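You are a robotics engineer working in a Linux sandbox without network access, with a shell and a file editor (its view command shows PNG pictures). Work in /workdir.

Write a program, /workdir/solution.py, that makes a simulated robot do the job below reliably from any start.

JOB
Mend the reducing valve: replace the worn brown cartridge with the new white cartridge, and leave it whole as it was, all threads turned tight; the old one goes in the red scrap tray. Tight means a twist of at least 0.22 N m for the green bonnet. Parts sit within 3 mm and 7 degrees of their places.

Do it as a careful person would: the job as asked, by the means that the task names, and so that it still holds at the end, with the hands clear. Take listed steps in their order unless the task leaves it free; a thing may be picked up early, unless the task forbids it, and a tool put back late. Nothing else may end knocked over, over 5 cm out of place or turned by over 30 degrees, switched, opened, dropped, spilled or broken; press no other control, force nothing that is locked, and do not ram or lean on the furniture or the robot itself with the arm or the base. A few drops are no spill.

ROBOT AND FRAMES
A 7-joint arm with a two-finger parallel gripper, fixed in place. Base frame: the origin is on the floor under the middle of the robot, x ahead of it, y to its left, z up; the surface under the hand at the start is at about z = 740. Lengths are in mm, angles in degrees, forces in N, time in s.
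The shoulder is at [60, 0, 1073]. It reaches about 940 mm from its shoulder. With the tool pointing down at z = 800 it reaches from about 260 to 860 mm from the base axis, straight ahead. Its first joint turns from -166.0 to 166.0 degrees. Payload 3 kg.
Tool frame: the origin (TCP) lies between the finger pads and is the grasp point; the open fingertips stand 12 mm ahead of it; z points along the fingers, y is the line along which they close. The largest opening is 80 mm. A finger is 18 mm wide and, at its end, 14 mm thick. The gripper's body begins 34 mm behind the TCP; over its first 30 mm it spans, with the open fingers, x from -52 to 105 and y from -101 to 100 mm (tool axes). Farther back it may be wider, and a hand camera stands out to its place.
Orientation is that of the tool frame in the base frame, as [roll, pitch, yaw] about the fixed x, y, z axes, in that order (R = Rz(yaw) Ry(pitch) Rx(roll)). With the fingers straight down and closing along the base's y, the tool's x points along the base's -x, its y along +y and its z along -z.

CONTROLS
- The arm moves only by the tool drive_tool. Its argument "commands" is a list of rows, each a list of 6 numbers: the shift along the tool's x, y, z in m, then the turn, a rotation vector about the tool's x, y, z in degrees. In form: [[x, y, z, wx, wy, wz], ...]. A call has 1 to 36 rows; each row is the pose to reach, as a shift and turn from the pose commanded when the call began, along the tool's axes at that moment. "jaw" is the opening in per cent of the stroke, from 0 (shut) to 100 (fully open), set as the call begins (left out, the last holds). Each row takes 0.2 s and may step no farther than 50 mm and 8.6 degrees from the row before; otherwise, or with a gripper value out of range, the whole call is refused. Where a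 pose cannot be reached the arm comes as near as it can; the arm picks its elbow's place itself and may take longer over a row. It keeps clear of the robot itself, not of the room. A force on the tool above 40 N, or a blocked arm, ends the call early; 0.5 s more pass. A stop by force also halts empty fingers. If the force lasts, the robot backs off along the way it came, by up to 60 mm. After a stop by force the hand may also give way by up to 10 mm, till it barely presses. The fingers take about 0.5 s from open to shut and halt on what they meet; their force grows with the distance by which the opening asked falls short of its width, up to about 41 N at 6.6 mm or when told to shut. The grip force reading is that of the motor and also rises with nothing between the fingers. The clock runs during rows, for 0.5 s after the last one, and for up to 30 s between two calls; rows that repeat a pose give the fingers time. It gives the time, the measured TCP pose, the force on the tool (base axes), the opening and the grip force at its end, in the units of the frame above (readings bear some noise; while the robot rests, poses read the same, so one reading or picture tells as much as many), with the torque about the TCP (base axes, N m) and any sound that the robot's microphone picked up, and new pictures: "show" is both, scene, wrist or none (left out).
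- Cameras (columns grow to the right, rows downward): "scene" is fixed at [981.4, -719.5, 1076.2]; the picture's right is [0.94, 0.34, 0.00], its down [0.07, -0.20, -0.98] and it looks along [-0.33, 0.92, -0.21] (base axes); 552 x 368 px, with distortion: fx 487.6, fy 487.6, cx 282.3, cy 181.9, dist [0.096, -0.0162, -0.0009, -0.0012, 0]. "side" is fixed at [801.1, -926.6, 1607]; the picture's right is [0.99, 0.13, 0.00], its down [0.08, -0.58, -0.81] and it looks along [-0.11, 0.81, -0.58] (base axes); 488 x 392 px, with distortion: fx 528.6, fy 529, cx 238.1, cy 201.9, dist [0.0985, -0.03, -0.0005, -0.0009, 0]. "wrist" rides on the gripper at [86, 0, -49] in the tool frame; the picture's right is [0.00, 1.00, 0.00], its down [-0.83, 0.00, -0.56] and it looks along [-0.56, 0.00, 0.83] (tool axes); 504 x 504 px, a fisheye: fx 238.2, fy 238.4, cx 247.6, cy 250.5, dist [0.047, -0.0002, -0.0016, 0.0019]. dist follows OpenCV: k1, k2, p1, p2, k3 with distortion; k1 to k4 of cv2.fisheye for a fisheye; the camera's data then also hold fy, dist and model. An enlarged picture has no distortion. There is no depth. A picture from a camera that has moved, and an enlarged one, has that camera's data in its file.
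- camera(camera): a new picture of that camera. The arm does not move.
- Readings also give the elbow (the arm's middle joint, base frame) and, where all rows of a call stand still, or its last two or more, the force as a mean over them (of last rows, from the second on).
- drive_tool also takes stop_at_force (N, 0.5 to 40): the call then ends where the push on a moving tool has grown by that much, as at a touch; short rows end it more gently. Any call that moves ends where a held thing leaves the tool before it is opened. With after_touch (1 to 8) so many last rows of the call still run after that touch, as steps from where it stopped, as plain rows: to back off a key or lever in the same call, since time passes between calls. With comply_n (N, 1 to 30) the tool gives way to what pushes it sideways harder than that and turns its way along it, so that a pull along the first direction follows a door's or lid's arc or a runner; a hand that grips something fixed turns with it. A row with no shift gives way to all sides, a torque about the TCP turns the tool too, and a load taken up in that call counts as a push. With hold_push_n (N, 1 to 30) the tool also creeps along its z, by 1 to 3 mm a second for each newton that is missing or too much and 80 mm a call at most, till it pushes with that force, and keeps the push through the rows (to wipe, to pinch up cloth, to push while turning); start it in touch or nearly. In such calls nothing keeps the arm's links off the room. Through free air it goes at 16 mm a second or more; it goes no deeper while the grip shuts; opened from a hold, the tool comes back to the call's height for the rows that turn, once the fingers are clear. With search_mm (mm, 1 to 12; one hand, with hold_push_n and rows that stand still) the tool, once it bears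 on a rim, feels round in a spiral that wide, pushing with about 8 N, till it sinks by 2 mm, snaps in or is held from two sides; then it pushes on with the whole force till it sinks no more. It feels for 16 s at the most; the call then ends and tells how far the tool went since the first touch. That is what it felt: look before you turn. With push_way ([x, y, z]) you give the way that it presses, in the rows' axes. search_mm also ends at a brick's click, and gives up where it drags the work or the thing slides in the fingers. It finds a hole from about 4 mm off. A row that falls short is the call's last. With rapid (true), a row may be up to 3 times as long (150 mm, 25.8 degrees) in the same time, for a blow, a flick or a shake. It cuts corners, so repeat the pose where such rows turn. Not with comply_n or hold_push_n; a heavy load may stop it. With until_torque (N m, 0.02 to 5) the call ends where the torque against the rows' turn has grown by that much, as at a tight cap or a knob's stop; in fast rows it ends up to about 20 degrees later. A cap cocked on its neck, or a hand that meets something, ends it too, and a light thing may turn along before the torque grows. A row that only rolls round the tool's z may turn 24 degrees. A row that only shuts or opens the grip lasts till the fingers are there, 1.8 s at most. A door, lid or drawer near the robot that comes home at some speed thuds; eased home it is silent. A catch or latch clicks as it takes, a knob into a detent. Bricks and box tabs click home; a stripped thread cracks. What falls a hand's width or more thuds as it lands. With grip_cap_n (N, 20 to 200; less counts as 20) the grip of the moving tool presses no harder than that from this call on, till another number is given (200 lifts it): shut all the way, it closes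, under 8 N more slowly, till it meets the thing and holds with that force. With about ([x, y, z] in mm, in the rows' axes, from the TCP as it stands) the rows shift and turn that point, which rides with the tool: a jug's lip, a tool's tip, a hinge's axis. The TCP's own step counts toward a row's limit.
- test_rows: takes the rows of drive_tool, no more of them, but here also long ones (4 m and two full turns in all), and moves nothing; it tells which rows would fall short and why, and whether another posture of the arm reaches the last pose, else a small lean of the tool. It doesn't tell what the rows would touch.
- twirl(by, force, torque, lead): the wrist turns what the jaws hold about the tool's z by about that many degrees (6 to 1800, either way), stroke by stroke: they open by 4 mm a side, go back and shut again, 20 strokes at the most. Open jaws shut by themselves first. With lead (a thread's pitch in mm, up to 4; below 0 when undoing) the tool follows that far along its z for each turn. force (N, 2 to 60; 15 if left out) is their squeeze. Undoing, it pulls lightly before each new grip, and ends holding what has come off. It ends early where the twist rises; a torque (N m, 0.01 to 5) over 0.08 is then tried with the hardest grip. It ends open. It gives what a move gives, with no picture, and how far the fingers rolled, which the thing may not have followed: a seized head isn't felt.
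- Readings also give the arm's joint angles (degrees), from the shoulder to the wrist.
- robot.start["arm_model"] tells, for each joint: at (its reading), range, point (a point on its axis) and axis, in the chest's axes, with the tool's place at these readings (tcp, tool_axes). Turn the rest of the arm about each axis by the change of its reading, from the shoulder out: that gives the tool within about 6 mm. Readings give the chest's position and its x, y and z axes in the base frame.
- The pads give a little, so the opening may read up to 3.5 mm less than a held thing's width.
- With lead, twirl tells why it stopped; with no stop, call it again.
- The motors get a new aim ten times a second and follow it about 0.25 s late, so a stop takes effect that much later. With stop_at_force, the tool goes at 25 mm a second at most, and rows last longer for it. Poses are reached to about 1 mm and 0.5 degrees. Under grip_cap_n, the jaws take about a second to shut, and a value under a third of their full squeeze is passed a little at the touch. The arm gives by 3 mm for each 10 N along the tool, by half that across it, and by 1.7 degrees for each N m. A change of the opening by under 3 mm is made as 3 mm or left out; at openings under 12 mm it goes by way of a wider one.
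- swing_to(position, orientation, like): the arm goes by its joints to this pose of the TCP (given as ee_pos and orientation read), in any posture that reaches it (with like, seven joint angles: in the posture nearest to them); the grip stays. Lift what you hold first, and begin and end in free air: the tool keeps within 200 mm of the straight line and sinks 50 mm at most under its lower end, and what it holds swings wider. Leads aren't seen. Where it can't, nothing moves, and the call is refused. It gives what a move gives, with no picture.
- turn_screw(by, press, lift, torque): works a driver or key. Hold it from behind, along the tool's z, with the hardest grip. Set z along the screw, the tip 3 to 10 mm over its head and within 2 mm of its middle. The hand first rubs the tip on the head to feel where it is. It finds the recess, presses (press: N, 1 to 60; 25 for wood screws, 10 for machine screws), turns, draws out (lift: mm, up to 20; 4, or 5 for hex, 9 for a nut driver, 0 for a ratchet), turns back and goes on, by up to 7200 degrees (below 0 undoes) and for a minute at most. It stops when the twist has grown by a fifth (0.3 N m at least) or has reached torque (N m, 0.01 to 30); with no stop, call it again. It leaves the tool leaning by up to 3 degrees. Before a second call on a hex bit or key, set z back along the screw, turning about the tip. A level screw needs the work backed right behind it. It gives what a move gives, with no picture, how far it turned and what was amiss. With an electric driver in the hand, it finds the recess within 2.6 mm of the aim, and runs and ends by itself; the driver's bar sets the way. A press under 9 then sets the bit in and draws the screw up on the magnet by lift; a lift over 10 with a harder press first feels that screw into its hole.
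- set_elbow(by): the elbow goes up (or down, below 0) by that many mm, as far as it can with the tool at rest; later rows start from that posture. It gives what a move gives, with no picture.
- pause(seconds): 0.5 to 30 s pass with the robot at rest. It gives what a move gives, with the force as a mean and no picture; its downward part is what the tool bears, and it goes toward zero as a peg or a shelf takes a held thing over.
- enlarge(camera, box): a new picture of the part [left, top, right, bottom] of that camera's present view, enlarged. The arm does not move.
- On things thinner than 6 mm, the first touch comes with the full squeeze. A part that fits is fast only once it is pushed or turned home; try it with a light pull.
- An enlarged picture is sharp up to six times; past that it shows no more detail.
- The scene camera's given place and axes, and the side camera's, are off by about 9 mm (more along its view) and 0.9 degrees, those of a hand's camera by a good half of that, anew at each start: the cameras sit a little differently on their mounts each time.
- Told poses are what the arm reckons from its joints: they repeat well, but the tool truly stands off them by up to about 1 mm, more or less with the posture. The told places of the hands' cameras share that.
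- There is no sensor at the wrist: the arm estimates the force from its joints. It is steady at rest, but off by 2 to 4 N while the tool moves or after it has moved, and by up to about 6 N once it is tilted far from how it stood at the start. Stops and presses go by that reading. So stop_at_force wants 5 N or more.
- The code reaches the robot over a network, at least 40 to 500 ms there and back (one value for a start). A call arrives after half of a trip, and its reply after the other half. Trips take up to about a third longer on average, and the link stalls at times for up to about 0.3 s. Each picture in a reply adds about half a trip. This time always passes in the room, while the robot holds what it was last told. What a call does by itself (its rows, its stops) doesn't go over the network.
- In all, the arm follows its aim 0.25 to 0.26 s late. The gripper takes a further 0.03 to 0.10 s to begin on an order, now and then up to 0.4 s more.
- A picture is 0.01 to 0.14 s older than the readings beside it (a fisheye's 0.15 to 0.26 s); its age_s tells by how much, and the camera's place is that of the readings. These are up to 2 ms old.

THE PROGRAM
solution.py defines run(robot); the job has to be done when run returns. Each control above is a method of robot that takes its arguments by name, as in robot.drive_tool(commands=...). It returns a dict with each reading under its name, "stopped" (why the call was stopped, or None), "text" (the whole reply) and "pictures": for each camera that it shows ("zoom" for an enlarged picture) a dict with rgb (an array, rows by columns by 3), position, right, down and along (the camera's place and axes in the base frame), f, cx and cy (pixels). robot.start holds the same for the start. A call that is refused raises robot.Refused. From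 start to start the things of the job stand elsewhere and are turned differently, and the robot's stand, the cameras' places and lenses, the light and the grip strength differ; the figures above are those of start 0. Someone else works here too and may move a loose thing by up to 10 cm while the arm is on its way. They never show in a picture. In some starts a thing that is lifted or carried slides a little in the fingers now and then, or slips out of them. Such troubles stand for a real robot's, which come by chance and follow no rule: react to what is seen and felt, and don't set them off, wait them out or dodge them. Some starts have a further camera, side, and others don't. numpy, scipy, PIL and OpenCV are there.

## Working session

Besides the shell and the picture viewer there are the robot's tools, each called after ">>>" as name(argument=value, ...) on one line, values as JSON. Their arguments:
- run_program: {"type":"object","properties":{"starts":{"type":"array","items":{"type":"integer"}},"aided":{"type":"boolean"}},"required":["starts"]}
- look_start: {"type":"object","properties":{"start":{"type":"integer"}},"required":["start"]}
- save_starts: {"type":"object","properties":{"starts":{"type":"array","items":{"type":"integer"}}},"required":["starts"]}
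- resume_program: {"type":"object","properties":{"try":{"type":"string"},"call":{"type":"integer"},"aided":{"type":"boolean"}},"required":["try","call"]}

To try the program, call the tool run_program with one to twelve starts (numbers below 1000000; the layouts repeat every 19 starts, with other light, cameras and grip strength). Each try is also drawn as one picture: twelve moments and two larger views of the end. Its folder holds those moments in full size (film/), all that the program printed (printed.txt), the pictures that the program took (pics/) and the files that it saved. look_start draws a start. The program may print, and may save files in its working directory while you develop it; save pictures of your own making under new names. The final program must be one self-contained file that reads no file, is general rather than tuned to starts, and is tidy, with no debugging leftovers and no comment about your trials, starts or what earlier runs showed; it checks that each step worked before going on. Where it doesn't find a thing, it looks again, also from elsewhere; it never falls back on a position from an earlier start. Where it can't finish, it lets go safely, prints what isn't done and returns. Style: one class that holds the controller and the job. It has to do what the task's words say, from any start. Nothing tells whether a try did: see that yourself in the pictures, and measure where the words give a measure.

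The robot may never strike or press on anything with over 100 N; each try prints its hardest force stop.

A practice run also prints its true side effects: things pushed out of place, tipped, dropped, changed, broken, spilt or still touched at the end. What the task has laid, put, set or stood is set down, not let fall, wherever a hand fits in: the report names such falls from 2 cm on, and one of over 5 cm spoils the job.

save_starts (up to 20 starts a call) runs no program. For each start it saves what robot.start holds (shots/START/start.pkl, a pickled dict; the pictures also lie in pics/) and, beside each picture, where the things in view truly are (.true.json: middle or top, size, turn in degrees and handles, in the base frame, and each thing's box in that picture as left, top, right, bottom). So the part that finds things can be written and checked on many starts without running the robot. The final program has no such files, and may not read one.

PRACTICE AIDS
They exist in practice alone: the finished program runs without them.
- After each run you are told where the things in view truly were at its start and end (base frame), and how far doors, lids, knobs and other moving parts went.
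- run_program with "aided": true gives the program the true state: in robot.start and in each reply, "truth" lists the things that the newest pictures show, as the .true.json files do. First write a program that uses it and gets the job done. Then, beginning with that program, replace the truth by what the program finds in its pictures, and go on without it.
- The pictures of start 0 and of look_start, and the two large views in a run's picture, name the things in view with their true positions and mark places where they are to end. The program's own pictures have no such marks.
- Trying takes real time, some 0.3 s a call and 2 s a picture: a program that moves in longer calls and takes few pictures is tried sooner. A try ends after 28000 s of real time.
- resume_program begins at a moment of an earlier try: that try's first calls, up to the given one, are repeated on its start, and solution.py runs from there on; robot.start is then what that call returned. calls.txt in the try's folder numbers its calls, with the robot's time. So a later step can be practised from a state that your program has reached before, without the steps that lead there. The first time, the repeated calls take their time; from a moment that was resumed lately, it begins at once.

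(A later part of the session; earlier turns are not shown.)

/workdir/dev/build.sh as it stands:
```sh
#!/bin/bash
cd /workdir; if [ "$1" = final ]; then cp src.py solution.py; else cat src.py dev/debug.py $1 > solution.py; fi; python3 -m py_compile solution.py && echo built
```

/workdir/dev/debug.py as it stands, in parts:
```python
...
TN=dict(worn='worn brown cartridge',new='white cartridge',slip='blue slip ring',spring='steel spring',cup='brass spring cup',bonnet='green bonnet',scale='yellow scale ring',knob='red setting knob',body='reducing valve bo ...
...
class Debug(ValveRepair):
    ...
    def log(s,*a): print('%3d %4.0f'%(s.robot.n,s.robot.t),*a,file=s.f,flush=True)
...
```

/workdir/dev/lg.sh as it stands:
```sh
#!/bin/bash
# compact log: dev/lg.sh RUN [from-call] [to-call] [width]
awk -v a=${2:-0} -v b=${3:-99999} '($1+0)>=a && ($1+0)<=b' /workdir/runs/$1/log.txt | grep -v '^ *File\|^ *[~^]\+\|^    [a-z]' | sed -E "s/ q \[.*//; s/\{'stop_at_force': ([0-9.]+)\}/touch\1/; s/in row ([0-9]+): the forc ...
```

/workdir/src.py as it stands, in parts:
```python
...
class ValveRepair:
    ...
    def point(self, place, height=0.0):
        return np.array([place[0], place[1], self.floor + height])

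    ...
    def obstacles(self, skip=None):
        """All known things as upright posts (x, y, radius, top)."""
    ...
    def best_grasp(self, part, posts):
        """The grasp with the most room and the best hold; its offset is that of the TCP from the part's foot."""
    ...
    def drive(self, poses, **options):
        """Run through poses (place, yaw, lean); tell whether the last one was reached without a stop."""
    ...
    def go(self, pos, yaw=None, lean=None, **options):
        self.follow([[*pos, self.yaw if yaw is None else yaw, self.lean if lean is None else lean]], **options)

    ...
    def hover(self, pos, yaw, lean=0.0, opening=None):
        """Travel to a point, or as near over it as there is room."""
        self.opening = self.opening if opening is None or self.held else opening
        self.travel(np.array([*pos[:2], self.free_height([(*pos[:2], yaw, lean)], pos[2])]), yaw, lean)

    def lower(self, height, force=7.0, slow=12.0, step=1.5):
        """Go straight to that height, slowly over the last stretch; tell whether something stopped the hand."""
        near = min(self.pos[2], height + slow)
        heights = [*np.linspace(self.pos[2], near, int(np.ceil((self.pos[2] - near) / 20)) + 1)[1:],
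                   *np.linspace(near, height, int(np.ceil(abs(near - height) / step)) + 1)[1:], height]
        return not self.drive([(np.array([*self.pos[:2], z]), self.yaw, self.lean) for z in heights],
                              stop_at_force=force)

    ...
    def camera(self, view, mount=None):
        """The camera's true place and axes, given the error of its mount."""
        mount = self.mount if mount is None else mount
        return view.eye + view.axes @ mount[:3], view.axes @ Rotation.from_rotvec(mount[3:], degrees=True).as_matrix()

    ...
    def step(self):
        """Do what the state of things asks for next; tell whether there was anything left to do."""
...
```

View /workdir/runs/033_start69/film/09_979s.png

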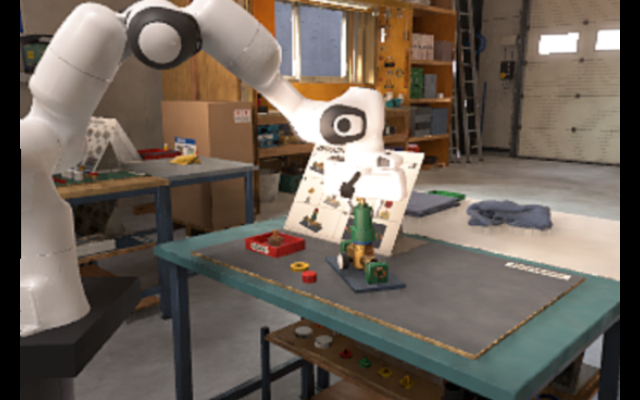

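```bash
cd /workdir; python3 - <<'E'
import glob,re,numpy as np
H=[];EV=[]
for f in sorted(glob.glob('runs/02[6-9]*/log.txt')+glob.glob('runs/03*/log.txt')):
    L=open(f).read().split('\n')
    for i,l in enumerate(L):
        m=re.search(r'take bonnet \[\s*([-\d.]+)\s+([-\d.]+)\s+([-\d.]+)\s*\].*lean 0 ',l)
        if m and 812<float(m[3])<822:
            ev=False
            for k in L[i+1:i+5]:
                if 'passed its limit' in k: ev=True; z=float(re.search(r'1 \[[-\d.]+, [-\d.]+, ([-\d.]+)',k)[1])
                g=re.search(r'grip bonnet True ([\d.]+).*off \[(.*?)\]',k)
                if g:
                    if not ev: z=float(m[3])+float(g[2].split()[2])
                    (EV if ev else H).append(z-749); break
print(len(H),np.round(np.percentile(H,[0,10,25,50,75,90,100]),1),np.round(EV,1))
E
dev/lg.sh 033_start70 145 175 200 | head -20; grep -h -E "(locate|pose) bonnet" runs/02[6-9]*/log.txt runs/03*/log.txt | grep -E "true \[[^]]* (8[0-1][0-9]|88[0-9]|89[0-9])\.\] tilt [1-9] " | cut -c1-170
```

```text
45 [66.7 67.4 67.7 68.  68.4 69.  69.4] [68.6 68.7 68.9]
145 350 locate bonnet 1 [813.3 37. 749.1] shift [13.3 12. 0. ] score 0.09 true [810. 17. 812.] tilt 3 ERR [ 3.3 20. -62.9]
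145 350 !! in set_down RuntimeError the bonnet is not at its place
145 350 !! in park RuntimeError the bonnet is not at its place
145 350 FIND bonnet
145 350 EXAMINE bonnet [800. 25. 798.1]
151 361 pose bonnet at [800. 25. 798.1] -> [787.7 15.1 849.1] slope 166 head -42 score 0.09 true [803. 43. 818.] tilt 2 ERR [ -6.6 -35.7 -65.2] cpu 9.6
151 361 SURVEY
158 386 sightings bonnet [520. 545. 790.] [585. 520. 790.] [722.5 -70. 790. ] [ 775. -115. 790.] true [ 589. -46. 1051.] tilt 1
158 386 EXAMINE bonnet [520. 545. 790.]
164 403 pose bonnet at [520. 545. 790.] -> [537.5 548.8 841.6] slope 177 head 136 score 0.12 true [509. 559. 826.] tilt 2 ERR [ 26.5 -8.2 -82.5] cpu 9.6
164 403 EXAMINE bonnet [585. 520. 790.]
170 423 pose bonnet at [585. 520. 790.] -> [605.4 549.1 861.6] slope 150 head -99 score 0.12 true [578. 504. 925.] tilt 2 ERR [ 23.7 20.7 -150.5] cpu 10.2
170 423 EXAMINE bonnet [709.3 204.8 864.1]
171 438 drive {'jaw': 100.0} 16 [710.3, 205.0, 953.1] [180.0, -0.1, 127.6] F [-2.1, -0.1, 0.6] M [0.1, -0.25, 0.15] gap 80.0 0.0 ['heard: thud']
398  993  pose bonnet at [702.6 195.7 872.2] -> [702.9 200.  846.7] slope 1 head -117 score 0.10 true [706. 179. 891.] tilt 3 ERR [ -3.4  20.4 -44.6] cpu 9.3
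145  350  locate bonnet 1 [813.3  37.  749.1] shift [13.3 12.   0. ] score 0.09 true [810.  17. 812.] tilt 3 ERR [  3.3  20.  -62.9]
151  361  pose bonnet at [800.   25.  798.1] -> [787.7  15.1 849.1] slope 166 head -42 score 0.09 true [803.  43. 818.] tilt 2 ERR [ -6.6 -35.7 -65.2] cpu 9.6
```

```bash
cd /workdir
cat > dev/y4.py <<'E'
class Pinch(Debug):
    """Dev harness: many closings on the free bonnet."""
    def where(s):
        s.robot.camera(camera='wrist'); t=s.robot.T[TN['bonnet']]; return np.array(t['centre'],float),t['tilt']
    def trial(s,yaw,h,cap,r):
        b=s.parts['bonnet']
        s.go(s.point(s.spot+r.uniform(-.7,.7,2),h),yaw)
        ok=s.drive([(s.pos,s.yaw,0)],jaw=0,grip_cap_n=cap); z=s.tcp[2]-749; g=s.reading['finger_gap']; F=s.reading['force']; ff=s.reading['finger_force']; t0=s.robot.t
        s.drive([(s.pos,s.yaw,0)],jaw=61/.8); F2=s.reading['force']
        c,tilt=s.where(); off=(c-s.tcp)@s.tcp_rot
        stuck=abs(off[1])>5
        s.log('TRIAL h %.2f cap %d ok %d gap %.1f ff %.0f stuck %d off %.1f %.1f tilt %d'%(z,cap,ok,g,ff,stuck,off[0],off[1],tilt),F,F2)
        if stuck:
            for k in range(6):
                how=r.choice(['down','reclose','slide'])
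                p=s.pos.copy()
                if how=='down': s.lower(p[2]-4,force=25,slow=10); s.go(p)
                elif how=='reclose': s.drive([(s.pos,s.yaw,0)],jaw=0); s.drive([(s.pos,s.yaw,0)],jaw=61/.8)
                else: s.drive([(s.pos,s.yaw,0)],jaw=0); s.lower(p[2]-3,force=30,slow=10); s.drive([(s.pos,s.yaw,0)],jaw=61/.8); s.go(p)
                s.drive([(s.pos,s.yaw,0)],jaw=55/.8); c1,_=s.where(); s.drive([(s.pos,s.yaw,0)],jaw=67/.8); c2,tilt=s.where()
                moved=np.linalg.norm(c2-c1); s.log('UNHOOK',how,'still %d'%(moved>3),'tilt',tilt)
                s.drive([(s.pos,s.yaw,0)],jaw=61/.8)
                if moved<3: break
            else: return False
        return tilt<8
    def work(s):
        b=s.parts['bonnet']
        while b in s.stack or b.foot is None or s.held:
            try: s.step()
            except RuntimeError: pass
        r=np.random.default_rng(int(abs(np.sum(s.robot.start['joint angles']))*1000))
        g=s.best_grasp(b,s.obstacles(skip=b)); s.spot=b.foot[:2].copy(); s.hover(b.foot+g.offset,g.yaw,0,61)
        for i in range(230):
            h=r.uniform(68.0,69.5) if r.random()<.4 else r.uniform(66.5,80)
            if not s.trial(g.yaw+r.uniform(-9,9),h,r.choice([200,100]),r): break
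JOB=Pinch
E
dev/build.sh dev/y4.py
```

```text
built
```

>>> run_program(starts=[60,61,62,63,65,66,67,69,70,71], aided=true)

```text
start 60: the program ran to its end; ended at 274 s after 167 calls; force stops 0; side effects: none; picture: runs/034_start60/film.png
truly, at the start (base frame, mm): reducing valve body middle [585.0, 192.0, 788.0], turned -32.0 degrees; white cartridge middle [730.0, -27.0, 775.0], turned -2.0 degrees; yellow scale ring middle [585.0, 192.0, 898.0], turned -32.0 degrees; green bonnet middle [585.0, 192.0, 864.0], turned -32.0 degrees; red setting knob middle [585.0, 192.0, 913.0], turned -32.0 degrees; red scrap tray top [440.0, 388.0, 753.0], turned -47.0 degrees; red scrap tray middle [440.0, 388.0, 764.0], turned -47.0 degrees
truly, at the end (base frame, mm): reducing valve body middle [585.0, 192.0, 788.0], turned -32.0 degrees; white cartridge middle [730.0, -27.0, 775.0], turned -2.0 degrees; blue slip ring middle [585.0, 192.0, 835.0], turned -32.0 degrees; steel spring middle [585.0, 192.0, 853.0], turned -32.0 degrees; brass spring cup middle [585.0, 192.0, 875.0], turned -32.0 degrees; yellow scale ring middle [651.0, 13.0, 753.0], turned -66.0 degrees; green bonnet middle [709.0, 94.0, 775.0], turned -121.0 degrees; red setting knob middle [625.0, 325.0, 759.0], turned -68.0 degrees; worn brown cartridge middle [585.0, 192.0, 829.0], turned -32.0 degrees; red scrap tray top [440.0, 388.0, 753.0], turned -47.0 degrees; grey kitting board middle [694.0, 255.0, 744.0], turned -47.0 degrees
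Done: the new cartridge is in, the valve is whole and tight, and the worn one is in the tray.

start 61: the program ran to its end; ended at 3046 s after 2350 calls; force stops 0; side effects: none; picture: runs/034_start61/film.png
truly, at the start (base frame, mm): reducing valve body middle [526.0, 252.0, 788.0], turned -57.0 degrees; white cartridge middle [733.0, 40.0, 775.0], turned 176.0 degrees; yellow scale ring middle [526.0, 252.0, 898.0], turned -57.0 degrees; green bonnet middle [526.0, 252.0, 864.0], turned -57.0 degrees; red setting knob middle [526.0, 252.0, 913.0], turned -57.0 degrees; red scrap tray top [390.0, 468.0, 753.0], turned -46.0 degrees; red scrap tray middle [390.0, 468.0, 764.0], turned -46.0 degrees
truly, at the end (base frame, mm): reducing valve body middle [526.0, 252.0, 788.0], turned -57.0 degrees; white cartridge middle [733.0, 40.0, 775.0], turned 176.0 degrees; blue slip ring middle [526.0, 252.0, 835.0], turned -57.0 degrees; steel spring middle [526.0, 252.0, 853.0], turned -57.0 degrees; brass spring cup middle [527.0, 253.0, 875.0], turned -57.0 degrees; yellow scale ring middle [700.0, 237.0, 753.0], turned -65.0 degrees; green bonnet middle [565.0, 356.0, 798.0], turned -42.0 degrees; red setting knob middle [650.0, 312.0, 759.0], turned -57.0 degrees; worn brown cartridge middle [526.0, 252.0, 829.0], turned -57.0 degrees; red scrap tray top [390.0, 468.0, 753.0], turned -46.0 degrees; leaflet middle [621.0, 594.0, 882.0], turned -46.0 degrees; grey kitting board middle [646.0, 340.0, 744.0], turned -46.0 degrees; red scrap tray middle [390.0, 468.0, 764.0], turned -46.0 degrees
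Done: the new cartridge is in, the valve is whole and tight, and the worn one is in the tray.

start 62: the program ran to its end; ended at 280 s after 171 calls; force stops 0; side effects: rv bonnet is still touched; picture: runs/034_start62/film.png
truly, at the start (base frame, mm): reducing valve body middle [734.0, 241.0, 788.0], turned -52.0 degrees; white cartridge middle [915.0, 82.0, 775.0], turned -20.0 degrees; yellow scale ring middle [734.0, 241.0, 898.0], turned -52.0 degrees; green bonnet middle [734.0, 241.0, 864.0], turned -52.0 degrees; red setting knob middle [734.0, 241.0, 913.0], turned -52.0 degrees; red scrap tray top [585.0, 425.0, 753.0], turned -46.0 degrees; red scrap tray middle [585.0, 425.0, 764.0], turned -46.0 degrees
truly, at the end (base frame, mm): reducing valve body middle [734.0, 241.0, 788.0], turned -52.0 degrees; white cartridge middle [915.0, 82.0, 775.0], turned -20.0 degrees; blue slip ring middle [734.0, 241.0, 835.0], turned -52.0 degrees; steel spring middle [734.0, 241.0, 853.0], turned -52.0 degrees; brass spring cup middle [734.0, 241.0, 875.0], turned -52.0 degrees; yellow scale ring middle [813.0, 63.0, 753.0], turned -139.0 degrees; green bonnet middle [658.0, 158.0, 1010.0], turned -132.0 degrees; red setting knob middle [600.0, 225.0, 759.0], turned -107.0 degrees; worn brown cartridge middle [734.0, 241.0, 829.0], turned -52.0 degrees; red scrap tray top [585.0, 425.0, 753.0], turned -46.0 degrees; grey kitting board middle [840.0, 295.0, 744.0], turned -46.0 degrees; red scrap tray middle [585.0, 425.0, 764.0], turned -46.0 degrees
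Done: the new cartridge is in, the valve is whole and tight, and the worn one is in the tray.

start 63: the program ran to its end; ended at 325 s after 185 calls; force stops 0; side effects: rv bonnet is still touched; picture: runs/034_start63/film.png
truly, at the start (base frame, mm): reducing valve body middle [644.0, 431.0, 788.0], turned -31.0 degrees; white cartridge middle [742.0, 253.0, 775.0], turned 8.0 degrees; yellow scale ring middle [644.0, 431.0, 898.0], turned -31.0 degrees; green bonnet middle [644.0, 431.0, 864.0], turned -31.0 degrees; red setting knob middle [644.0, 431.0, 913.0], turned -31.0 degrees; red scrap tray top [447.0, 537.0, 753.0], turned -42.0 degrees
truly, at the end (base frame, mm): reducing valve body middle [644.0, 431.0, 788.0], turned -31.0 degrees; white cartridge middle [742.0, 253.0, 775.0], turned 8.0 degrees; blue slip ring middle [644.0, 432.0, 835.0], turned -31.0 degrees; steel spring middle [644.0, 431.0, 853.0], turned -31.0 degrees; brass spring cup middle [644.0, 431.0, 875.0], turned -31.0 degrees; yellow scale ring middle [625.0, 287.0, 753.0], turned -10.0 degrees; green bonnet middle [483.0, 374.0, 1010.0], turned -101.0 degrees; red setting knob middle [550.0, 338.0, 759.0], turned -78.0 degrees; worn brown cartridge middle [644.0, 431.0, 829.0], turned -31.0 degrees; red scrap tray top [447.0, 537.0, 753.0], turned -42.0 degrees; red scrap tray middle [447.0, 537.0, 764.0], turned -42.0 degrees; grey kitting board middle [710.0, 425.0, 744.0], turned -42.0 degrees; leaflet middle [670.0, 677.0, 882.0], turned -42.0 degrees
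Done: the new cartridge is in, the valve is whole and tight, and the worn one is in the tray.

start 65: the program ran to its end; ended at 390 s after 277 calls; force stops 1, the hardest at 57 N; side effects: rv bonnet is still touched; picture: runs/034_start65/film.png
truly, at the start (base frame, mm): reducing valve body middle [644.0, 222.0, 788.0], turned -52.0 degrees; white cartridge middle [741.0, 330.0, 775.0], turned -82.0 degrees; yellow scale ring middle [644.0, 222.0, 898.0], turned -52.0 degrees; green bonnet middle [644.0, 222.0, 864.0], turned -52.0 degrees; red setting knob middle [644.0, 222.0, 913.0], turned -52.0 degrees; red scrap tray top [514.0, 448.0, 753.0], turned -47.0 degrees
truly, at the end (base frame, mm): reducing valve body middle [644.0, 222.0, 788.0], turned -52.0 degrees; white cartridge middle [741.0, 330.0, 775.0], turned -82.0 degrees; blue slip ring middle [644.0, 222.0, 835.0], turned -52.0 degrees; steel spring middle [644.0, 222.0, 853.0], turned -52.0 degrees; brass spring cup middle [644.0, 222.0, 875.0], turned -52.0 degrees; yellow scale ring middle [676.0, 388.0, 753.0], turned -101.0 degrees; green bonnet middle [757.0, 70.0, 1010.0], turned -145.0 degrees; red setting knob middle [787.0, 237.0, 759.0], turned -130.0 degrees; worn brown cartridge middle [644.0, 222.0, 829.0], turned -52.0 degrees; red scrap tray top [514.0, 448.0, 753.0], turned -47.0 degrees; grey kitting board middle [767.0, 315.0, 744.0], turned -47.0 degrees
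Done: the new cartridge is in, the valve is whole and tight, and the worn one is in the tray.

start 66: the program ran to its end; ended at 442 s after 316 calls; force stops 0; side effects: none; picture: runs/034_start66/film.png
truly, at the start (base frame, mm): reducing valve body middle [565.0, 172.0, 788.0], turned -43.0 degrees; white cartridge middle [779.0, 56.0, 775.0], turned -141.0 degrees; yellow scale ring middle [565.0, 172.0, 898.0], turned -43.0 degrees; green bonnet middle [565.0, 172.0, 864.0], turned -43.0 degrees; red setting knob middle [565.0, 172.0, 913.0], turned -43.0 degrees; red scrap tray top [435.0, 411.0, 753.0], turned -48.0 degrees; red scrap tray middle [435.0, 411.0, 764.0], turned -48.0 degrees; grey kitting board middle [687.0, 275.0, 744.0], turned -48.0 degrees; leaflet middle [670.0, 530.0, 882.0], turned -48.0 degrees
truly, at the end (base frame, mm): reducing valve body middle [565.0, 172.0, 788.0], turned -43.0 degrees; white cartridge middle [779.0, 56.0, 775.0], turned -141.0 degrees; blue slip ring middle [565.0, 172.0, 835.0], turned -43.0 degrees; steel spring middle [565.0, 172.0, 853.0], turned -43.0 degrees; brass spring cup middle [565.0, 173.0, 875.0], turned -43.0 degrees; yellow scale ring middle [601.0, 313.0, 753.0], turned 89.0 degrees; green bonnet middle [767.0, 197.0, 798.0], turned -119.0 degrees; red setting knob middle [662.0, 262.0, 759.0], turned -98.0 degrees; worn brown cartridge middle [565.0, 172.0, 829.0], turned -43.0 degrees; red scrap tray top [435.0, 411.0, 753.0], turned -48.0 degrees; grey kitting board middle [687.0, 275.0, 744.0], turned -48.0 degrees; leaflet middle [670.0, 530.0, 882.0], turned -48.0 degrees
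Done: the new cartridge is in, the valve is whole and tight, and the worn one is in the tray.

start 67: the program ran to its end; ended at 379 s after 285 calls; force stops 0; side effects: rv bonnet is still touched; picture: runs/034_start67/film.png
truly, at the start (base frame, mm): reducing valve body middle [669.0, 294.0, 788.0], turned -36.0 degrees; white cartridge middle [785.0, 55.0, 775.0], turned 0.0 degrees; yellow scale ring middle [669.0, 294.0, 898.0], turned -36.0 degrees; green bonnet middle [669.0, 294.0, 864.0], turned -36.0 degrees; red setting knob middle [669.0, 294.0, 913.0], turned -36.0 degrees; red scrap tray top [443.0, 499.0, 753.0], turned -45.0 degrees
truly, at the end (base frame, mm): reducing valve body middle [669.0, 294.0, 788.0], turned -36.0 degrees; white cartridge middle [785.0, 55.0, 775.0], turned 0.0 degrees; blue slip ring middle [669.0, 294.0, 835.0], turned -36.0 degrees; steel spring middle [669.0, 294.0, 853.0], turned -36.0 degrees; brass spring cup middle [669.0, 294.0, 875.0], turned -36.0 degrees; yellow scale ring middle [563.0, 213.0, 753.0], turned -68.0 degrees; green bonnet middle [806.0, 152.0, 1010.0], turned -126.0 degrees; red setting knob middle [638.0, 162.0, 759.0], turned -31.0 degrees; worn brown cartridge middle [669.0, 294.0, 829.0], turned -36.0 degrees; red scrap tray top [443.0, 499.0, 753.0], turned -45.0 degrees; grey kitting board middle [702.0, 377.0, 744.0], turned -45.0 degrees
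Done: the new cartridge is in, the valve is whole and tight, and the worn one is in the tray.

start 69: the program ran to its end; ended at 752 s after 527 calls; force stops 0; side effects: rv bonnet is still touched; picture: runs/034_start69/film.png
truly, at the start (base frame, mm): reducing valve body middle [702.0, 194.0, 788.0], turned -75.0 degrees; white cartridge middle [803.0, -10.0, 775.0], turned 9.0 degrees; yellow scale ring middle [702.0, 194.0, 898.0], turned -75.0 degrees; green bonnet middle [702.0, 194.0, 864.0], turned -75.0 degrees; red setting knob middle [702.0, 194.0, 913.0], turned -75.0 degrees; red scrap tray top [474.0, 404.0, 753.0], turned -44.0 degrees
truly, at the end (base frame, mm): reducing valve body middle [702.0, 195.0, 788.0], turned -74.0 degrees; white cartridge middle [803.0, -10.0, 775.0], turned 9.0 degrees; blue slip ring middle [703.0, 195.0, 835.0], turned -74.0 degrees; steel spring middle [702.0, 195.0, 853.0], turned -74.0 degrees; brass spring cup middle [703.0, 195.0, 875.0], turned -74.0 degrees; yellow scale ring middle [550.0, 236.0, 753.0], turned -110.0 degrees; green bonnet middle [617.0, 376.0, 1010.0], turned -137.0 degrees; red setting knob middle [575.0, 149.0, 759.0], turned -105.0 degrees; worn brown cartridge middle [702.0, 195.0, 829.0], turned -74.0 degrees; red scrap tray top [474.0, 404.0, 753.0], turned -44.0 degrees; leaflet middle [701.0, 538.0, 882.0], turned -44.0 degrees; red scrap tray middle [474.0, 404.0, 764.0], turned -44.0 degrees; grey kitting board middle [734.0, 285.0, 744.0], turned -44.0 degrees
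Done: the new cartridge is in, the valve is whole and tight, and the worn one is in the tray.

start 70: the program ran to its end; ended at 372 s after 220 calls; force stops 0; side effects: rv bonnet is still touched; picture: runs/034_start70/film.png
truly, at the start (base frame, mm): reducing valve body middle [709.0, 205.0, 788.0], turned -53.0 degrees; white cartridge middle [854.0, 110.0, 775.0], turned 24.0 degrees; yellow scale ring middle [709.0, 205.0, 898.0], turned -53.0 degrees; green bonnet middle [709.0, 205.0, 864.0], turned -53.0 degrees; red setting knob middle [709.0, 205.0, 913.0], turned -53.0 degrees; red scrap tray top [491.0, 414.0, 753.0], turned -47.0 degrees; red scrap tray middle [491.0, 414.0, 764.0], turned -47.0 degrees
truly, at the end (base frame, mm): reducing valve body middle [709.0, 205.0, 788.0], turned -53.0 degrees; white cartridge middle [854.0, 110.0, 775.0], turned 24.0 degrees; blue slip ring middle [709.0, 205.0, 835.0], turned -53.0 degrees; steel spring middle [709.0, 205.0, 853.0], turned -53.0 degrees; brass spring cup middle [709.0, 205.0, 875.0], turned -53.0 degrees; yellow scale ring middle [638.0, 87.0, 753.0], turned -47.0 degrees; green bonnet middle [545.0, 206.0, 1010.0], turned -125.0 degrees; red setting knob middle [588.0, 150.0, 759.0], turned -84.0 degrees; worn brown cartridge middle [709.0, 205.0, 829.0], turned -53.0 degrees; red scrap tray top [491.0, 414.0, 753.0], turned -47.0 degrees; red scrap tray middle [491.0, 414.0, 764.0], turned -47.0 degrees; grey kitting board middle [745.0, 280.0, 744.0], turned -47.0 degrees; leaflet middle [725.0, 535.0, 882.0], turned -47.0 degrees
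Done: the new cartridge is in, the valve is whole and tight, and the worn one is in the tray.

start 71: the program ran to its end; ended at 1840 s after 1899 calls; force stops 0; side effects: none; picture: runs/034_start71/film.png
truly, at the start (base frame, mm): reducing valve body middle [629.0, 142.0, 788.0], turned -41.0 degrees; white cartridge middle [836.0, 93.0, 775.0], turned -22.0 degrees; yellow scale ring middle [629.0, 142.0, 898.0], turned -41.0 degrees; green bonnet middle [629.0, 142.0, 864.0], turned -41.0 degrees; red setting knob middle [629.0, 142.0, 913.0], turned -41.0 degrees; red scrap tray top [470.0, 363.0, 753.0], turned -47.0 degrees
truly, at the end (base frame, mm): reducing valve body middle [629.0, 142.0, 788.0], turned -41.0 degrees; white cartridge middle [836.0, 93.0, 775.0], turned -22.0 degrees; blue slip ring middle [629.0, 142.0, 835.0], turned -41.0 degrees; steel spring middle [629.0, 142.0, 853.0], turned -41.0 degrees; brass spring cup middle [629.0, 142.0, 875.0], turned -41.0 degrees; yellow scale ring middle [637.0, 301.0, 753.0], turned -73.0 degrees; green bonnet middle [718.0, 203.0, 798.0], turned -177.0 degrees; red setting knob middle [774.0, 189.0, 759.0], turned -11.0 degrees; worn brown cartridge middle [629.0, 142.0, 829.0], turned -41.0 degrees; red scrap tray top [470.0, 363.0, 753.0], turned -47.0 degrees; grey kitting board middle [724.0, 232.0, 744.0], turned -47.0 degrees; leaflet middle [702.0, 486.0, 882.0], turned -47.0 degrees; red scrap tray middle [470.0, 363.0, 764.0], turned -47.0 degrees
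Done: the new cartridge is in, the valve is whole and tight, and the worn one is in the tray.
```

```bash
cd /workdir; for d in runs/034_*; do echo $d $(grep -c TRIAL $d/log.txt); grep -E "stuck 1|UNHOOK|ok 0" $d/log.txt | sed -E 's/ +/ /g' | cut -c1-130 | head -12; done
```

```text
runs/034_start60 5
117 229 TRIAL h 68.70 cap 200 ok 1 gap 42.9 ff 37 stuck 1 off 0.2 -8.7 tilt 2 [0.1, 1.0, -0.8] [0.6, 0.6, -0.3]
123 233 UNHOOK reclose still 1 tilt 2
130 239 UNHOOK reclose still 1 tilt 2
137 244 UNHOOK down still 1 tilt 2
146 253 UNHOOK slide still 1 tilt 2
155 261 UNHOOK slide still 1 tilt 2
162 267 UNHOOK down still 1 tilt 1
runs/034_start61 230
275 483 TRIAL h 68.70 cap 200 ok 1 gap 42.5 ff 32 stuck 1 off 8.4 -10.0 tilt 1 [-0.1, -0.6, 0.2] [0.0, -0.5, -0.2]
283 493 UNHOOK slide still 0 tilt 0
300 515 TRIAL h 68.50 cap 100 ok 1 gap 42.9 ff 32 stuck 1 off 8.5 -7.4 tilt 4 [-2.0, -0.7, -0.8] [-1.8, -0.1, -0.8]
306 522 UNHOOK down still 1 tilt 4
315 533 UNHOOK slide still 0 tilt 0
356 588 TRIAL h 68.60 cap 100 ok 1 gap 42.5 ff 32 stuck 1 off 12.1 -8.8 tilt 0 [0.9, -0.7, 0.2] [1.2, -0.6, 0.2]
364 599 UNHOOK slide still 0 tilt 0
381 622 TRIAL h 67.90 cap 200 ok 1 gap 0.0 ff 24 stuck 1 off 38.5 12.1 tilt 0 [1.6, -0.9, 0.8] [1.7, -0.9, 0.7]
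387 629 UNHOOK down still 0 tilt 0
392 636 TRIAL h 76.60 cap 100 ok 1 gap 0.0 ff 25 stuck 1 off 38.1 12.9 tilt 0 [0.9, 1.0, 1.8] [0.8, 1.1, 1.7]
398 642 UNHOOK reclose still 0 tilt 0
403 649 TRIAL h 66.80 cap 200 ok 1 gap 0.0 ff 22 stuck 1 off 38.6 13.0 tilt 0 [0.7, -0.8, 0.3] [0.6, -0.8, 0.1]
runs/034_start62 5
117 229 TRIAL h 69.10 cap 200 ok 1 gap 43.0 ff 28 stuck 1 off 0.4 -8.2 tilt 3 [0.8, 0.7, 3.5] [1.2, 0.8, 1.5]
123 233 UNHOOK reclose still 1 tilt 3
132 241 UNHOOK slide still 1 tilt 3
141 249 UNHOOK slide still 1 tilt 2
150 258 UNHOOK slide still 1 tilt 3
159 266 UNHOOK slide still 1 tilt 2
166 272 UNHOOK reclose still 1 tilt 2
runs/034_start63 7
133 270 TRIAL h 68.80 cap 200 ok 1 gap 42.9 ff 29 stuck 1 off 1.7 -7.7 tilt 3 [-0.1, 0.5, 1.7] [-0.1, 0.4, 2.3]
139 276 UNHOOK reclose still 1 tilt 3
148 285 UNHOOK slide still 1 tilt 3
157 295 UNHOOK slide still 1 tilt 2
166 304 UNHOOK slide still 1 tilt 2
173 310 UNHOOK down still 1 tilt 2
180 317 UNHOOK reclose still 1 tilt 2
runs/034_start65 31
214 332 TRIAL h 69.30 cap 200 ok 1 gap 42.4 ff 45 stuck 1 off -0.9 -9.4 tilt 1 [1.5, 1.7, -0.8] [1.6, 1.8, -1.1]
220 337 UNHOOK reclose still 0 tilt 0
229 345 TRIAL h 68.90 cap 100 ok 0 gap 43.0 ff 45 stuck 1 off -1.2 8.1 tilt 4 [1.8, 0.6, -0.5] [2.1, 0.8, -0.4]
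235 350 UNHOOK reclose still 1 tilt 4
242 356 UNHOOK reclose still 1 tilt 4
251 365 UNHOOK slide still 1 tilt 3
258 371 UNHOOK reclose still 1 tilt 3
265 377 UNHOOK reclose still 1 tilt 3
272 382 UNHOOK reclose still 1 tilt 3
runs/034_start66 37
130 251 TRIAL h 68.80 cap 200 ok 1 gap 43.1 ff 40 stuck 1 off 1.5 8.4 tilt 2 [-1.3, 0.7, 2.0] [-1.3, 1.3, 2.1]
138 259 UNHOOK slide still 1 tilt 3
147 269 UNHOOK slide still 0 tilt 0
264 389 TRIAL h 68.90 cap 100 ok 1 gap 43.4 ff 40 stuck 1 off 1.1 -8.6 tilt 2 [-0.5, 0.3, 1.1] [-0.3, 0.4, 1.1]
270 395 UNHOOK down still 1 tilt 2
279 404 UNHOOK slide still 1 tilt 2
288 412 UNHOOK slide still 1 tilt 2
295 418 UNHOOK reclose still 1 tilt 2
302 424 UNHOOK down still 1 tilt 2
311 433 UNHOOK slide still 1 tilt 2
runs/034_start67 31
177 283 TRIAL h 68.50 cap 100 ok 1 gap 43.3 ff 43 stuck 1 off 3.0 8.7 tilt 2 [0.1, 0.1, 0.3] [-0.1, 0.6, 0.6]
183 287 UNHOOK reclose still 1 tilt 2
190 293 UNHOOK down still 0 tilt 0
235 335 TRIAL h 68.60 cap 100 ok 1 gap 43.3 ff 43 stuck 1 off 2.4 -7.6 tilt 2 [-1.1, -0.4, 0.1] [-0.8, -0.8, 0.0]
243 342 UNHOOK slide still 1 tilt 2
250 347 UNHOOK down still 1 tilt 3
257 353 UNHOOK reclose still 1 tilt 4
264 358 UNHOOK down still 1 tilt 4
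273 367 UNHOOK slide still 1 tilt 3
280 372 UNHOOK reclose still 1 tilt 3
runs/034_start69 86
362 558 TRIAL h 68.90 cap 100 ok 1 gap 43.0 ff 33 stuck 1 off 0.4 6.7 tilt 4 [0.0, 0.4, 2.4] [0.1, 0.6, 3.1]
370 568 UNHOOK slide still 1 tilt 7
377 575 UNHOOK down still 1 tilt 6
384 583 UNHOOK reclose still 1 tilt 11
391 590 UNHOOK down still 1 tilt 0
398 598 UNHOOK reclose still 0 tilt 0
479 697 TRIAL h 69.20 cap 100 ok 1 gap 42.8 ff 33 stuck 1 off -0.2 8.1 tilt 6 [1.5, 3.1, -1.6] [1.6, 2.5, -2.7]
485 703 UNHOOK reclose still 1 tilt 5
492 710 UNHOOK down still 1 tilt 4
501 721 UNHOOK slide still 1 tilt 3
508 728 UNHOOK reclose still 1 tilt 3
515 736 UNHOOK reclose still 1 tilt 3
runs/034_start70 18
170 314 TRIAL h 68.80 cap 100 ok 1 gap 42.9 ff 31 stuck 1 off 1.6 -7.9 tilt 3 [-0.5, -0.2, 1.8] [-0.2, 0.0, 1.8]
176 320 UNHOOK down still 1 tilt 3
183 327 UNHOOK down still 1 tilt 4
190 334 UNHOOK reclose still 1 tilt 3
199 344 UNHOOK slide still 1 tilt 3
206 352 UNHOOK reclose still 1 tilt 3
215 362 UNHOOK slide still 1 tilt 3
runs/034_start71 230
170 281 TRIAL h 69.80 cap 200 ok 1 gap 42.5 ff 40 stuck 1 off -0.3 -9.2 tilt 1 [-2.4, 0.7, -0.1] [-1.9, 0.9, 0.1]
178 288 UNHOOK slide still 0 tilt 0
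191 300 TRIAL h 69.70 cap 100 ok 1 gap 42.5 ff 40 stuck 1 off 1.6 9.4 tilt 2 [1.0, 1.4, 2.6] [1.1, 1.3, 2.5]
197 305 UNHOOK reclose still 1 tilt 3
204 310 UNHOOK down still 1 tilt 2
211 316 UNHOOK reclose still 0 tilt 0
224 328 TRIAL h 69.60 cap 100 ok 1 gap 42.5 ff 40 stuck 1 off 1.6 9.7 tilt 0 [0.0, 1.0, -0.4] [-0.4, 1.1, -0.5]
232 335 UNHOOK slide still 0 tilt 0
237 340 TRIAL h 79.70 cap 100 ok 1 gap 43.5 ff 40 stuck 1 off 0.9 7.4 tilt 0 [-1.9, 0.1, 0.5] [-1.6, 0.9, -0.7]
245 348 UNHOOK slide still 0 tilt 0
286 388 TRIAL h 69.90 cap 200 ok 1 gap 42.2 ff 40 stuck 1 off 1.2 -8.8 tilt 1 [-1.4, 2.1, 0.7] [-1.2, 1.5, 0.9]
292 393 UNHOOK down still 0 tilt 0
```

```bash
cd /workdir; python3 - <<'E'
import glob,re,numpy as np
R=[]
for f in sorted(glob.glob('runs/034*/log.txt')):
    for l in open(f):
        m=re.search(r'TRIAL h ([\d.]+) cap (\d+) ok (\d) gap ([\d.]+) ff (\d+) stuck (\d) off ([-\d.]+) ([-\d.]+)',l)
        if m:
            v=[float(x) for x in m.groups()]
            if v[3]<38 or abs(v[6])>7: 
                if v[3]<38: break
            R.append(v+[int(f.split('start')[1][:2])])
R=np.array(R); print(len(R))
for a in np.r_[66:68:1,68:70.5:.25,71:81:1]:
    b=a+(.25 if 68<=a<70.25 else 1 if a!=70.25 else .75); m=(R[:,0]>=a)&(R[:,0]<b)
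    print('%.2f n %d stuck %d'%(a,m.sum(),R[m,5].sum()), R[m&(R[:,5]>0)][:,-1].astype(int))
E
grep -h "stuck 1" runs/034_start71/log.txt | sed -E 's/ +/ /g' | cut -c1-100 | head -40
```

```text
412
66.00 n 6 stuck 0 []
67.00 n 17 stuck 0 []
68.00 n 16 stuck 0 []
68.25 n 7 stuck 0 []
68.50 n 22 stuck 6 [60 61 61 61 67 67]
68.75 n 20 stuck 6 [63 65 66 66 69 70]
69.00 n 30 stuck 2 [62 69]
69.25 n 25 stuck 1 [65]
69.50 n 25 stuck 3 [71 71 71]
69.75 n 20 stuck 4 [71 71 71 71]
70.00 n 17 stuck 1 [71]
70.25 n 24 stuck 0 []
71.00 n 16 stuck 0 []
72.00 n 19 stuck 0 []
73.00 n 22 stuck 0 []
74.00 n 21 stuck 0 []
75.00 n 21 stuck 0 []
76.00 n 20 stuck 0 []
77.00 n 24 stuck 0 []
78.00 n 17 stuck 0 []
79.00 n 15 stuck 1 [71]
80.00 n 7 stuck 0 []
170 281 TRIAL h 69.80 cap 200 ok 1 gap 42.5 ff 40 stuck 1 off -0.3 -9.2 tilt 1 [-2.4, 0.7, -0.1] [-1
191 300 TRIAL h 69.70 cap 100 ok 1 gap 42.5 ff 40 stuck 1 off 1.6 9.4 tilt 2 [1.0, 1.4, 2.6] [1.1, 1
224 328 TRIAL h 69.60 cap 100 ok 1 gap 42.5 ff 40 stuck 1 off 1.6 9.7 tilt 0 [0.0, 1.0, -0.4] [-0.4,
237 340 TRIAL h 79.70 cap 100 ok 1 gap 43.5 ff 40 stuck 1 off 0.9 7.4 tilt 0 [-1.9, 0.1, 0.5] [-1.6,
286 388 TRIAL h 69.90 cap 200 ok 1 gap 42.2 ff 40 stuck 1 off 1.2 -8.8 tilt 1 [-1.4, 2.1, 0.7] [-1.2
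297 398 TRIAL h 69.60 cap 200 ok 1 gap 42.5 ff 40 stuck 1 off 1.0 9.8 tilt 0 [-1.2, 0.0, -0.4] [-1.4
390 488 TRIAL h 69.90 cap 100 ok 1 gap 43.5 ff 40 stuck 1 off 1.8 -9.0 tilt 1 [-0.4, 0.5, -1.3] [0.3
549 642 TRIAL h 69.80 cap 100 ok 1 gap 42.5 ff 40 stuck 1 off 7.0 -9.0 tilt 0 [-0.9, 2.5, -0.5] [-0.
584 675 TRIAL h 70.20 cap 100 ok 1 gap 42.2 ff 40 stuck 1 off 9.8 -7.9 tilt 2 [-0.1, 1.8, -1.2] [0.0
734 817 TRIAL h 69.10 cap 200 ok 1 gap 0.0 ff 31 stuck 1 off 35.5 -8.8 tilt 0 [0.8, 0.7, -1.1] [0.8,
745 826 TRIAL h 70.70 cap 100 ok 1 gap 0.0 ff 31 stuck 1 off 34.4 -11.3 tilt 0 [-1.3, 0.2, 0.3] [-1.
756 836 TRIAL h 70.40 cap 200 ok 1 gap 0.0 ff 31 stuck 1 off 34.8 -10.7 tilt 0 [0.3, 1.1, -1.2] [0.3
769 847 TRIAL h 72.80 cap 100 ok 1 gap 0.0 ff 27 stuck 1 off 34.5 -12.0 tilt 0 [0.0, 2.0, -2.4] [-0.
780 857 TRIAL h 80.80 cap 100 ok 1 gap 0.0 ff 31 stuck 1 off 34.1 -12.2 tilt 0 [0.1, 2.1, -1.6] [0.1
793 868 TRIAL h 69.50 cap 200 ok 1 gap 0.0 ff 30 stuck 1 off 32.1 -15.7 tilt 0 [0.0, 0.6, -0.7] [0.1
804 878 TRIAL h 69.60 cap 100 ok 1 gap 0.0 ff 30 stuck 1 off 35.3 -8.2 tilt 0 [-0.2, 2.1, -0.4] [-0.
815 888 TRIAL h 77.00 cap 200 ok 1 gap 0.0 ff 31 stuck 1 off 34.0 -13.2 tilt 0 [0.2, 1.0, -0.2] [0.2
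826 898 TRIAL h 77.60 cap 100 ok 1 gap 0.0 ff 31 stuck 1 off 33.4 -14.3 tilt 0 [-0.9, 0.4, -0.8] [-0
839 909 TRIAL h 72.80 cap 100 ok 1 gap 0.0 ff 31 stuck 1 off 34.4 -11.7 tilt 0 [0.3, 1.4, -0.7] [0.4
850 918 TRIAL h 78.50 cap 200 ok 1 gap 0.0 ff 31 stuck 1 off 35.5 -9.3 tilt 0 [-0.5, 0.9, -2.5] [-0.
861 928 TRIAL h 70.00 cap 200 ok 1 gap 0.0 ff 31 stuck 1 off 33.2 -14.1 tilt 0 [0.0, 0.5, 0.6] [-0.1
872 938 TRIAL h 78.20 cap 200 ok 1 gap 0.0 ff 31 stuck 1 off 35.1 -10.5 tilt 0 [-0.3, 1.3, -1.5] [-0
885 949 TRIAL h 74.80 cap 200 ok 1 gap 0.0 ff 31 stuck 1 off 34.1 -13.6 tilt 0 [-0.7, 1.0, 0.4] [-0.
898 961 TRIAL h 72.80 cap 100 ok 1 gap 0.0 ff 29 stuck 1 off 33.3 -15.5 tilt 0 [0.6, 0.5, -0.7] [0.5
911 973 TRIAL h 69.60 cap 200 ok 1 gap 0.0 ff 31 stuck 1 off 32.4 -14.4 tilt 0 [-1.5, 0.9, -0.5] [-1
922 982 TRIAL h 71.80 cap 200 ok 1 gap 0.0 ff 31 stuck 1 off 33.2 -13.1 tilt 0 [0.1, 1.4, -2.5] [0.2
933 991 TRIAL h 68.90 cap 100 ok 1 gap 0.0 ff 28 stuck 1 off 34.9 -9.5 tilt 0 [-0.3, 1.3, -0.1] [-0.
944 1000 TRIAL h 69.30 cap 100 ok 1 gap 0.0 ff 31 stuck 1 off 32.7 -14.9 tilt 0 [0.5, 1.5, 0.0] [0.6
957 1012 TRIAL h 73.60 cap 100 ok 1 gap 0.0 ff 31 stuck 1 off 34.2 -13.3 tilt 0 [0.8, 0.8, -0.4] [0.
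970 1023 TRIAL h 70.30 cap 100 ok 1 gap 0.0 ff 29 stuck 1 off 34.8 -10.3 tilt 0 [-0.5, 1.3, 0.0] [-0
981 1033 TRIAL h 79.00 cap 100 ok 1 gap 0.0 ff 28 stuck 1 off 32.3 -16.1 tilt 0 [-0.1, 0.4, -1.4] [-
992 1043 TRIAL h 74.70 cap 100 ok 1 gap 0.0 ff 30 stuck 1 off 35.2 -9.3 tilt 0 [0.9, 0.2, -0.2] [0.9
1005 1055 TRIAL h 69.50 cap 200 ok 1 gap 0.0 ff 31 stuck 1 off 33.8 -13.2 tilt 0 [0.2, 0.8, 0.5] [0.
1016 1064 TRIAL h 68.90 cap 200 ok 1 gap 0.0 ff 31 stuck 1 off 33.1 -13.1 tilt 0 [-0.9, 1.3, -0.3] [
1029 1076 TRIAL h 68.80 cap 200 ok 1 gap 0.0 ff 27 stuck 1 off 35.6 -6.7 tilt 0 [-1.3, 0.5, -0.6] [-
1040 1085 TRIAL h 69.70 cap 100 ok 1 gap 0.0 ff 30 stuck 1 off 34.4 -9.6 tilt 0 [0.2, 0.1, -0.8] [0.
1053 1097 TRIAL h 80.70 cap 100 ok 1 gap 0.0 ff 28 stuck 1 off 35.2 -9.2 tilt 0 [-0.7, 0.1, -0.8] [-
1064 1106 TRIAL h 74.20 cap 200 ok 1 gap 0.0 ff 31 stuck 1 off 32.6 -15.3 tilt 0 [-0.7, 2.4, -0.7] [
1075 1116 TRIAL h 71.90 cap 200 ok 1 gap 0.0 ff 31 stuck 1 off 33.6 -12.8 tilt 0 [0.1, 0.9, -0.7] [0
1088 1127 TRIAL h 70.30 cap 100 ok 1 gap 0.0 ff 28 stuck 1 off 33.9 -12.4 tilt 0 [0.0, 1.1, -2.2] [0
```

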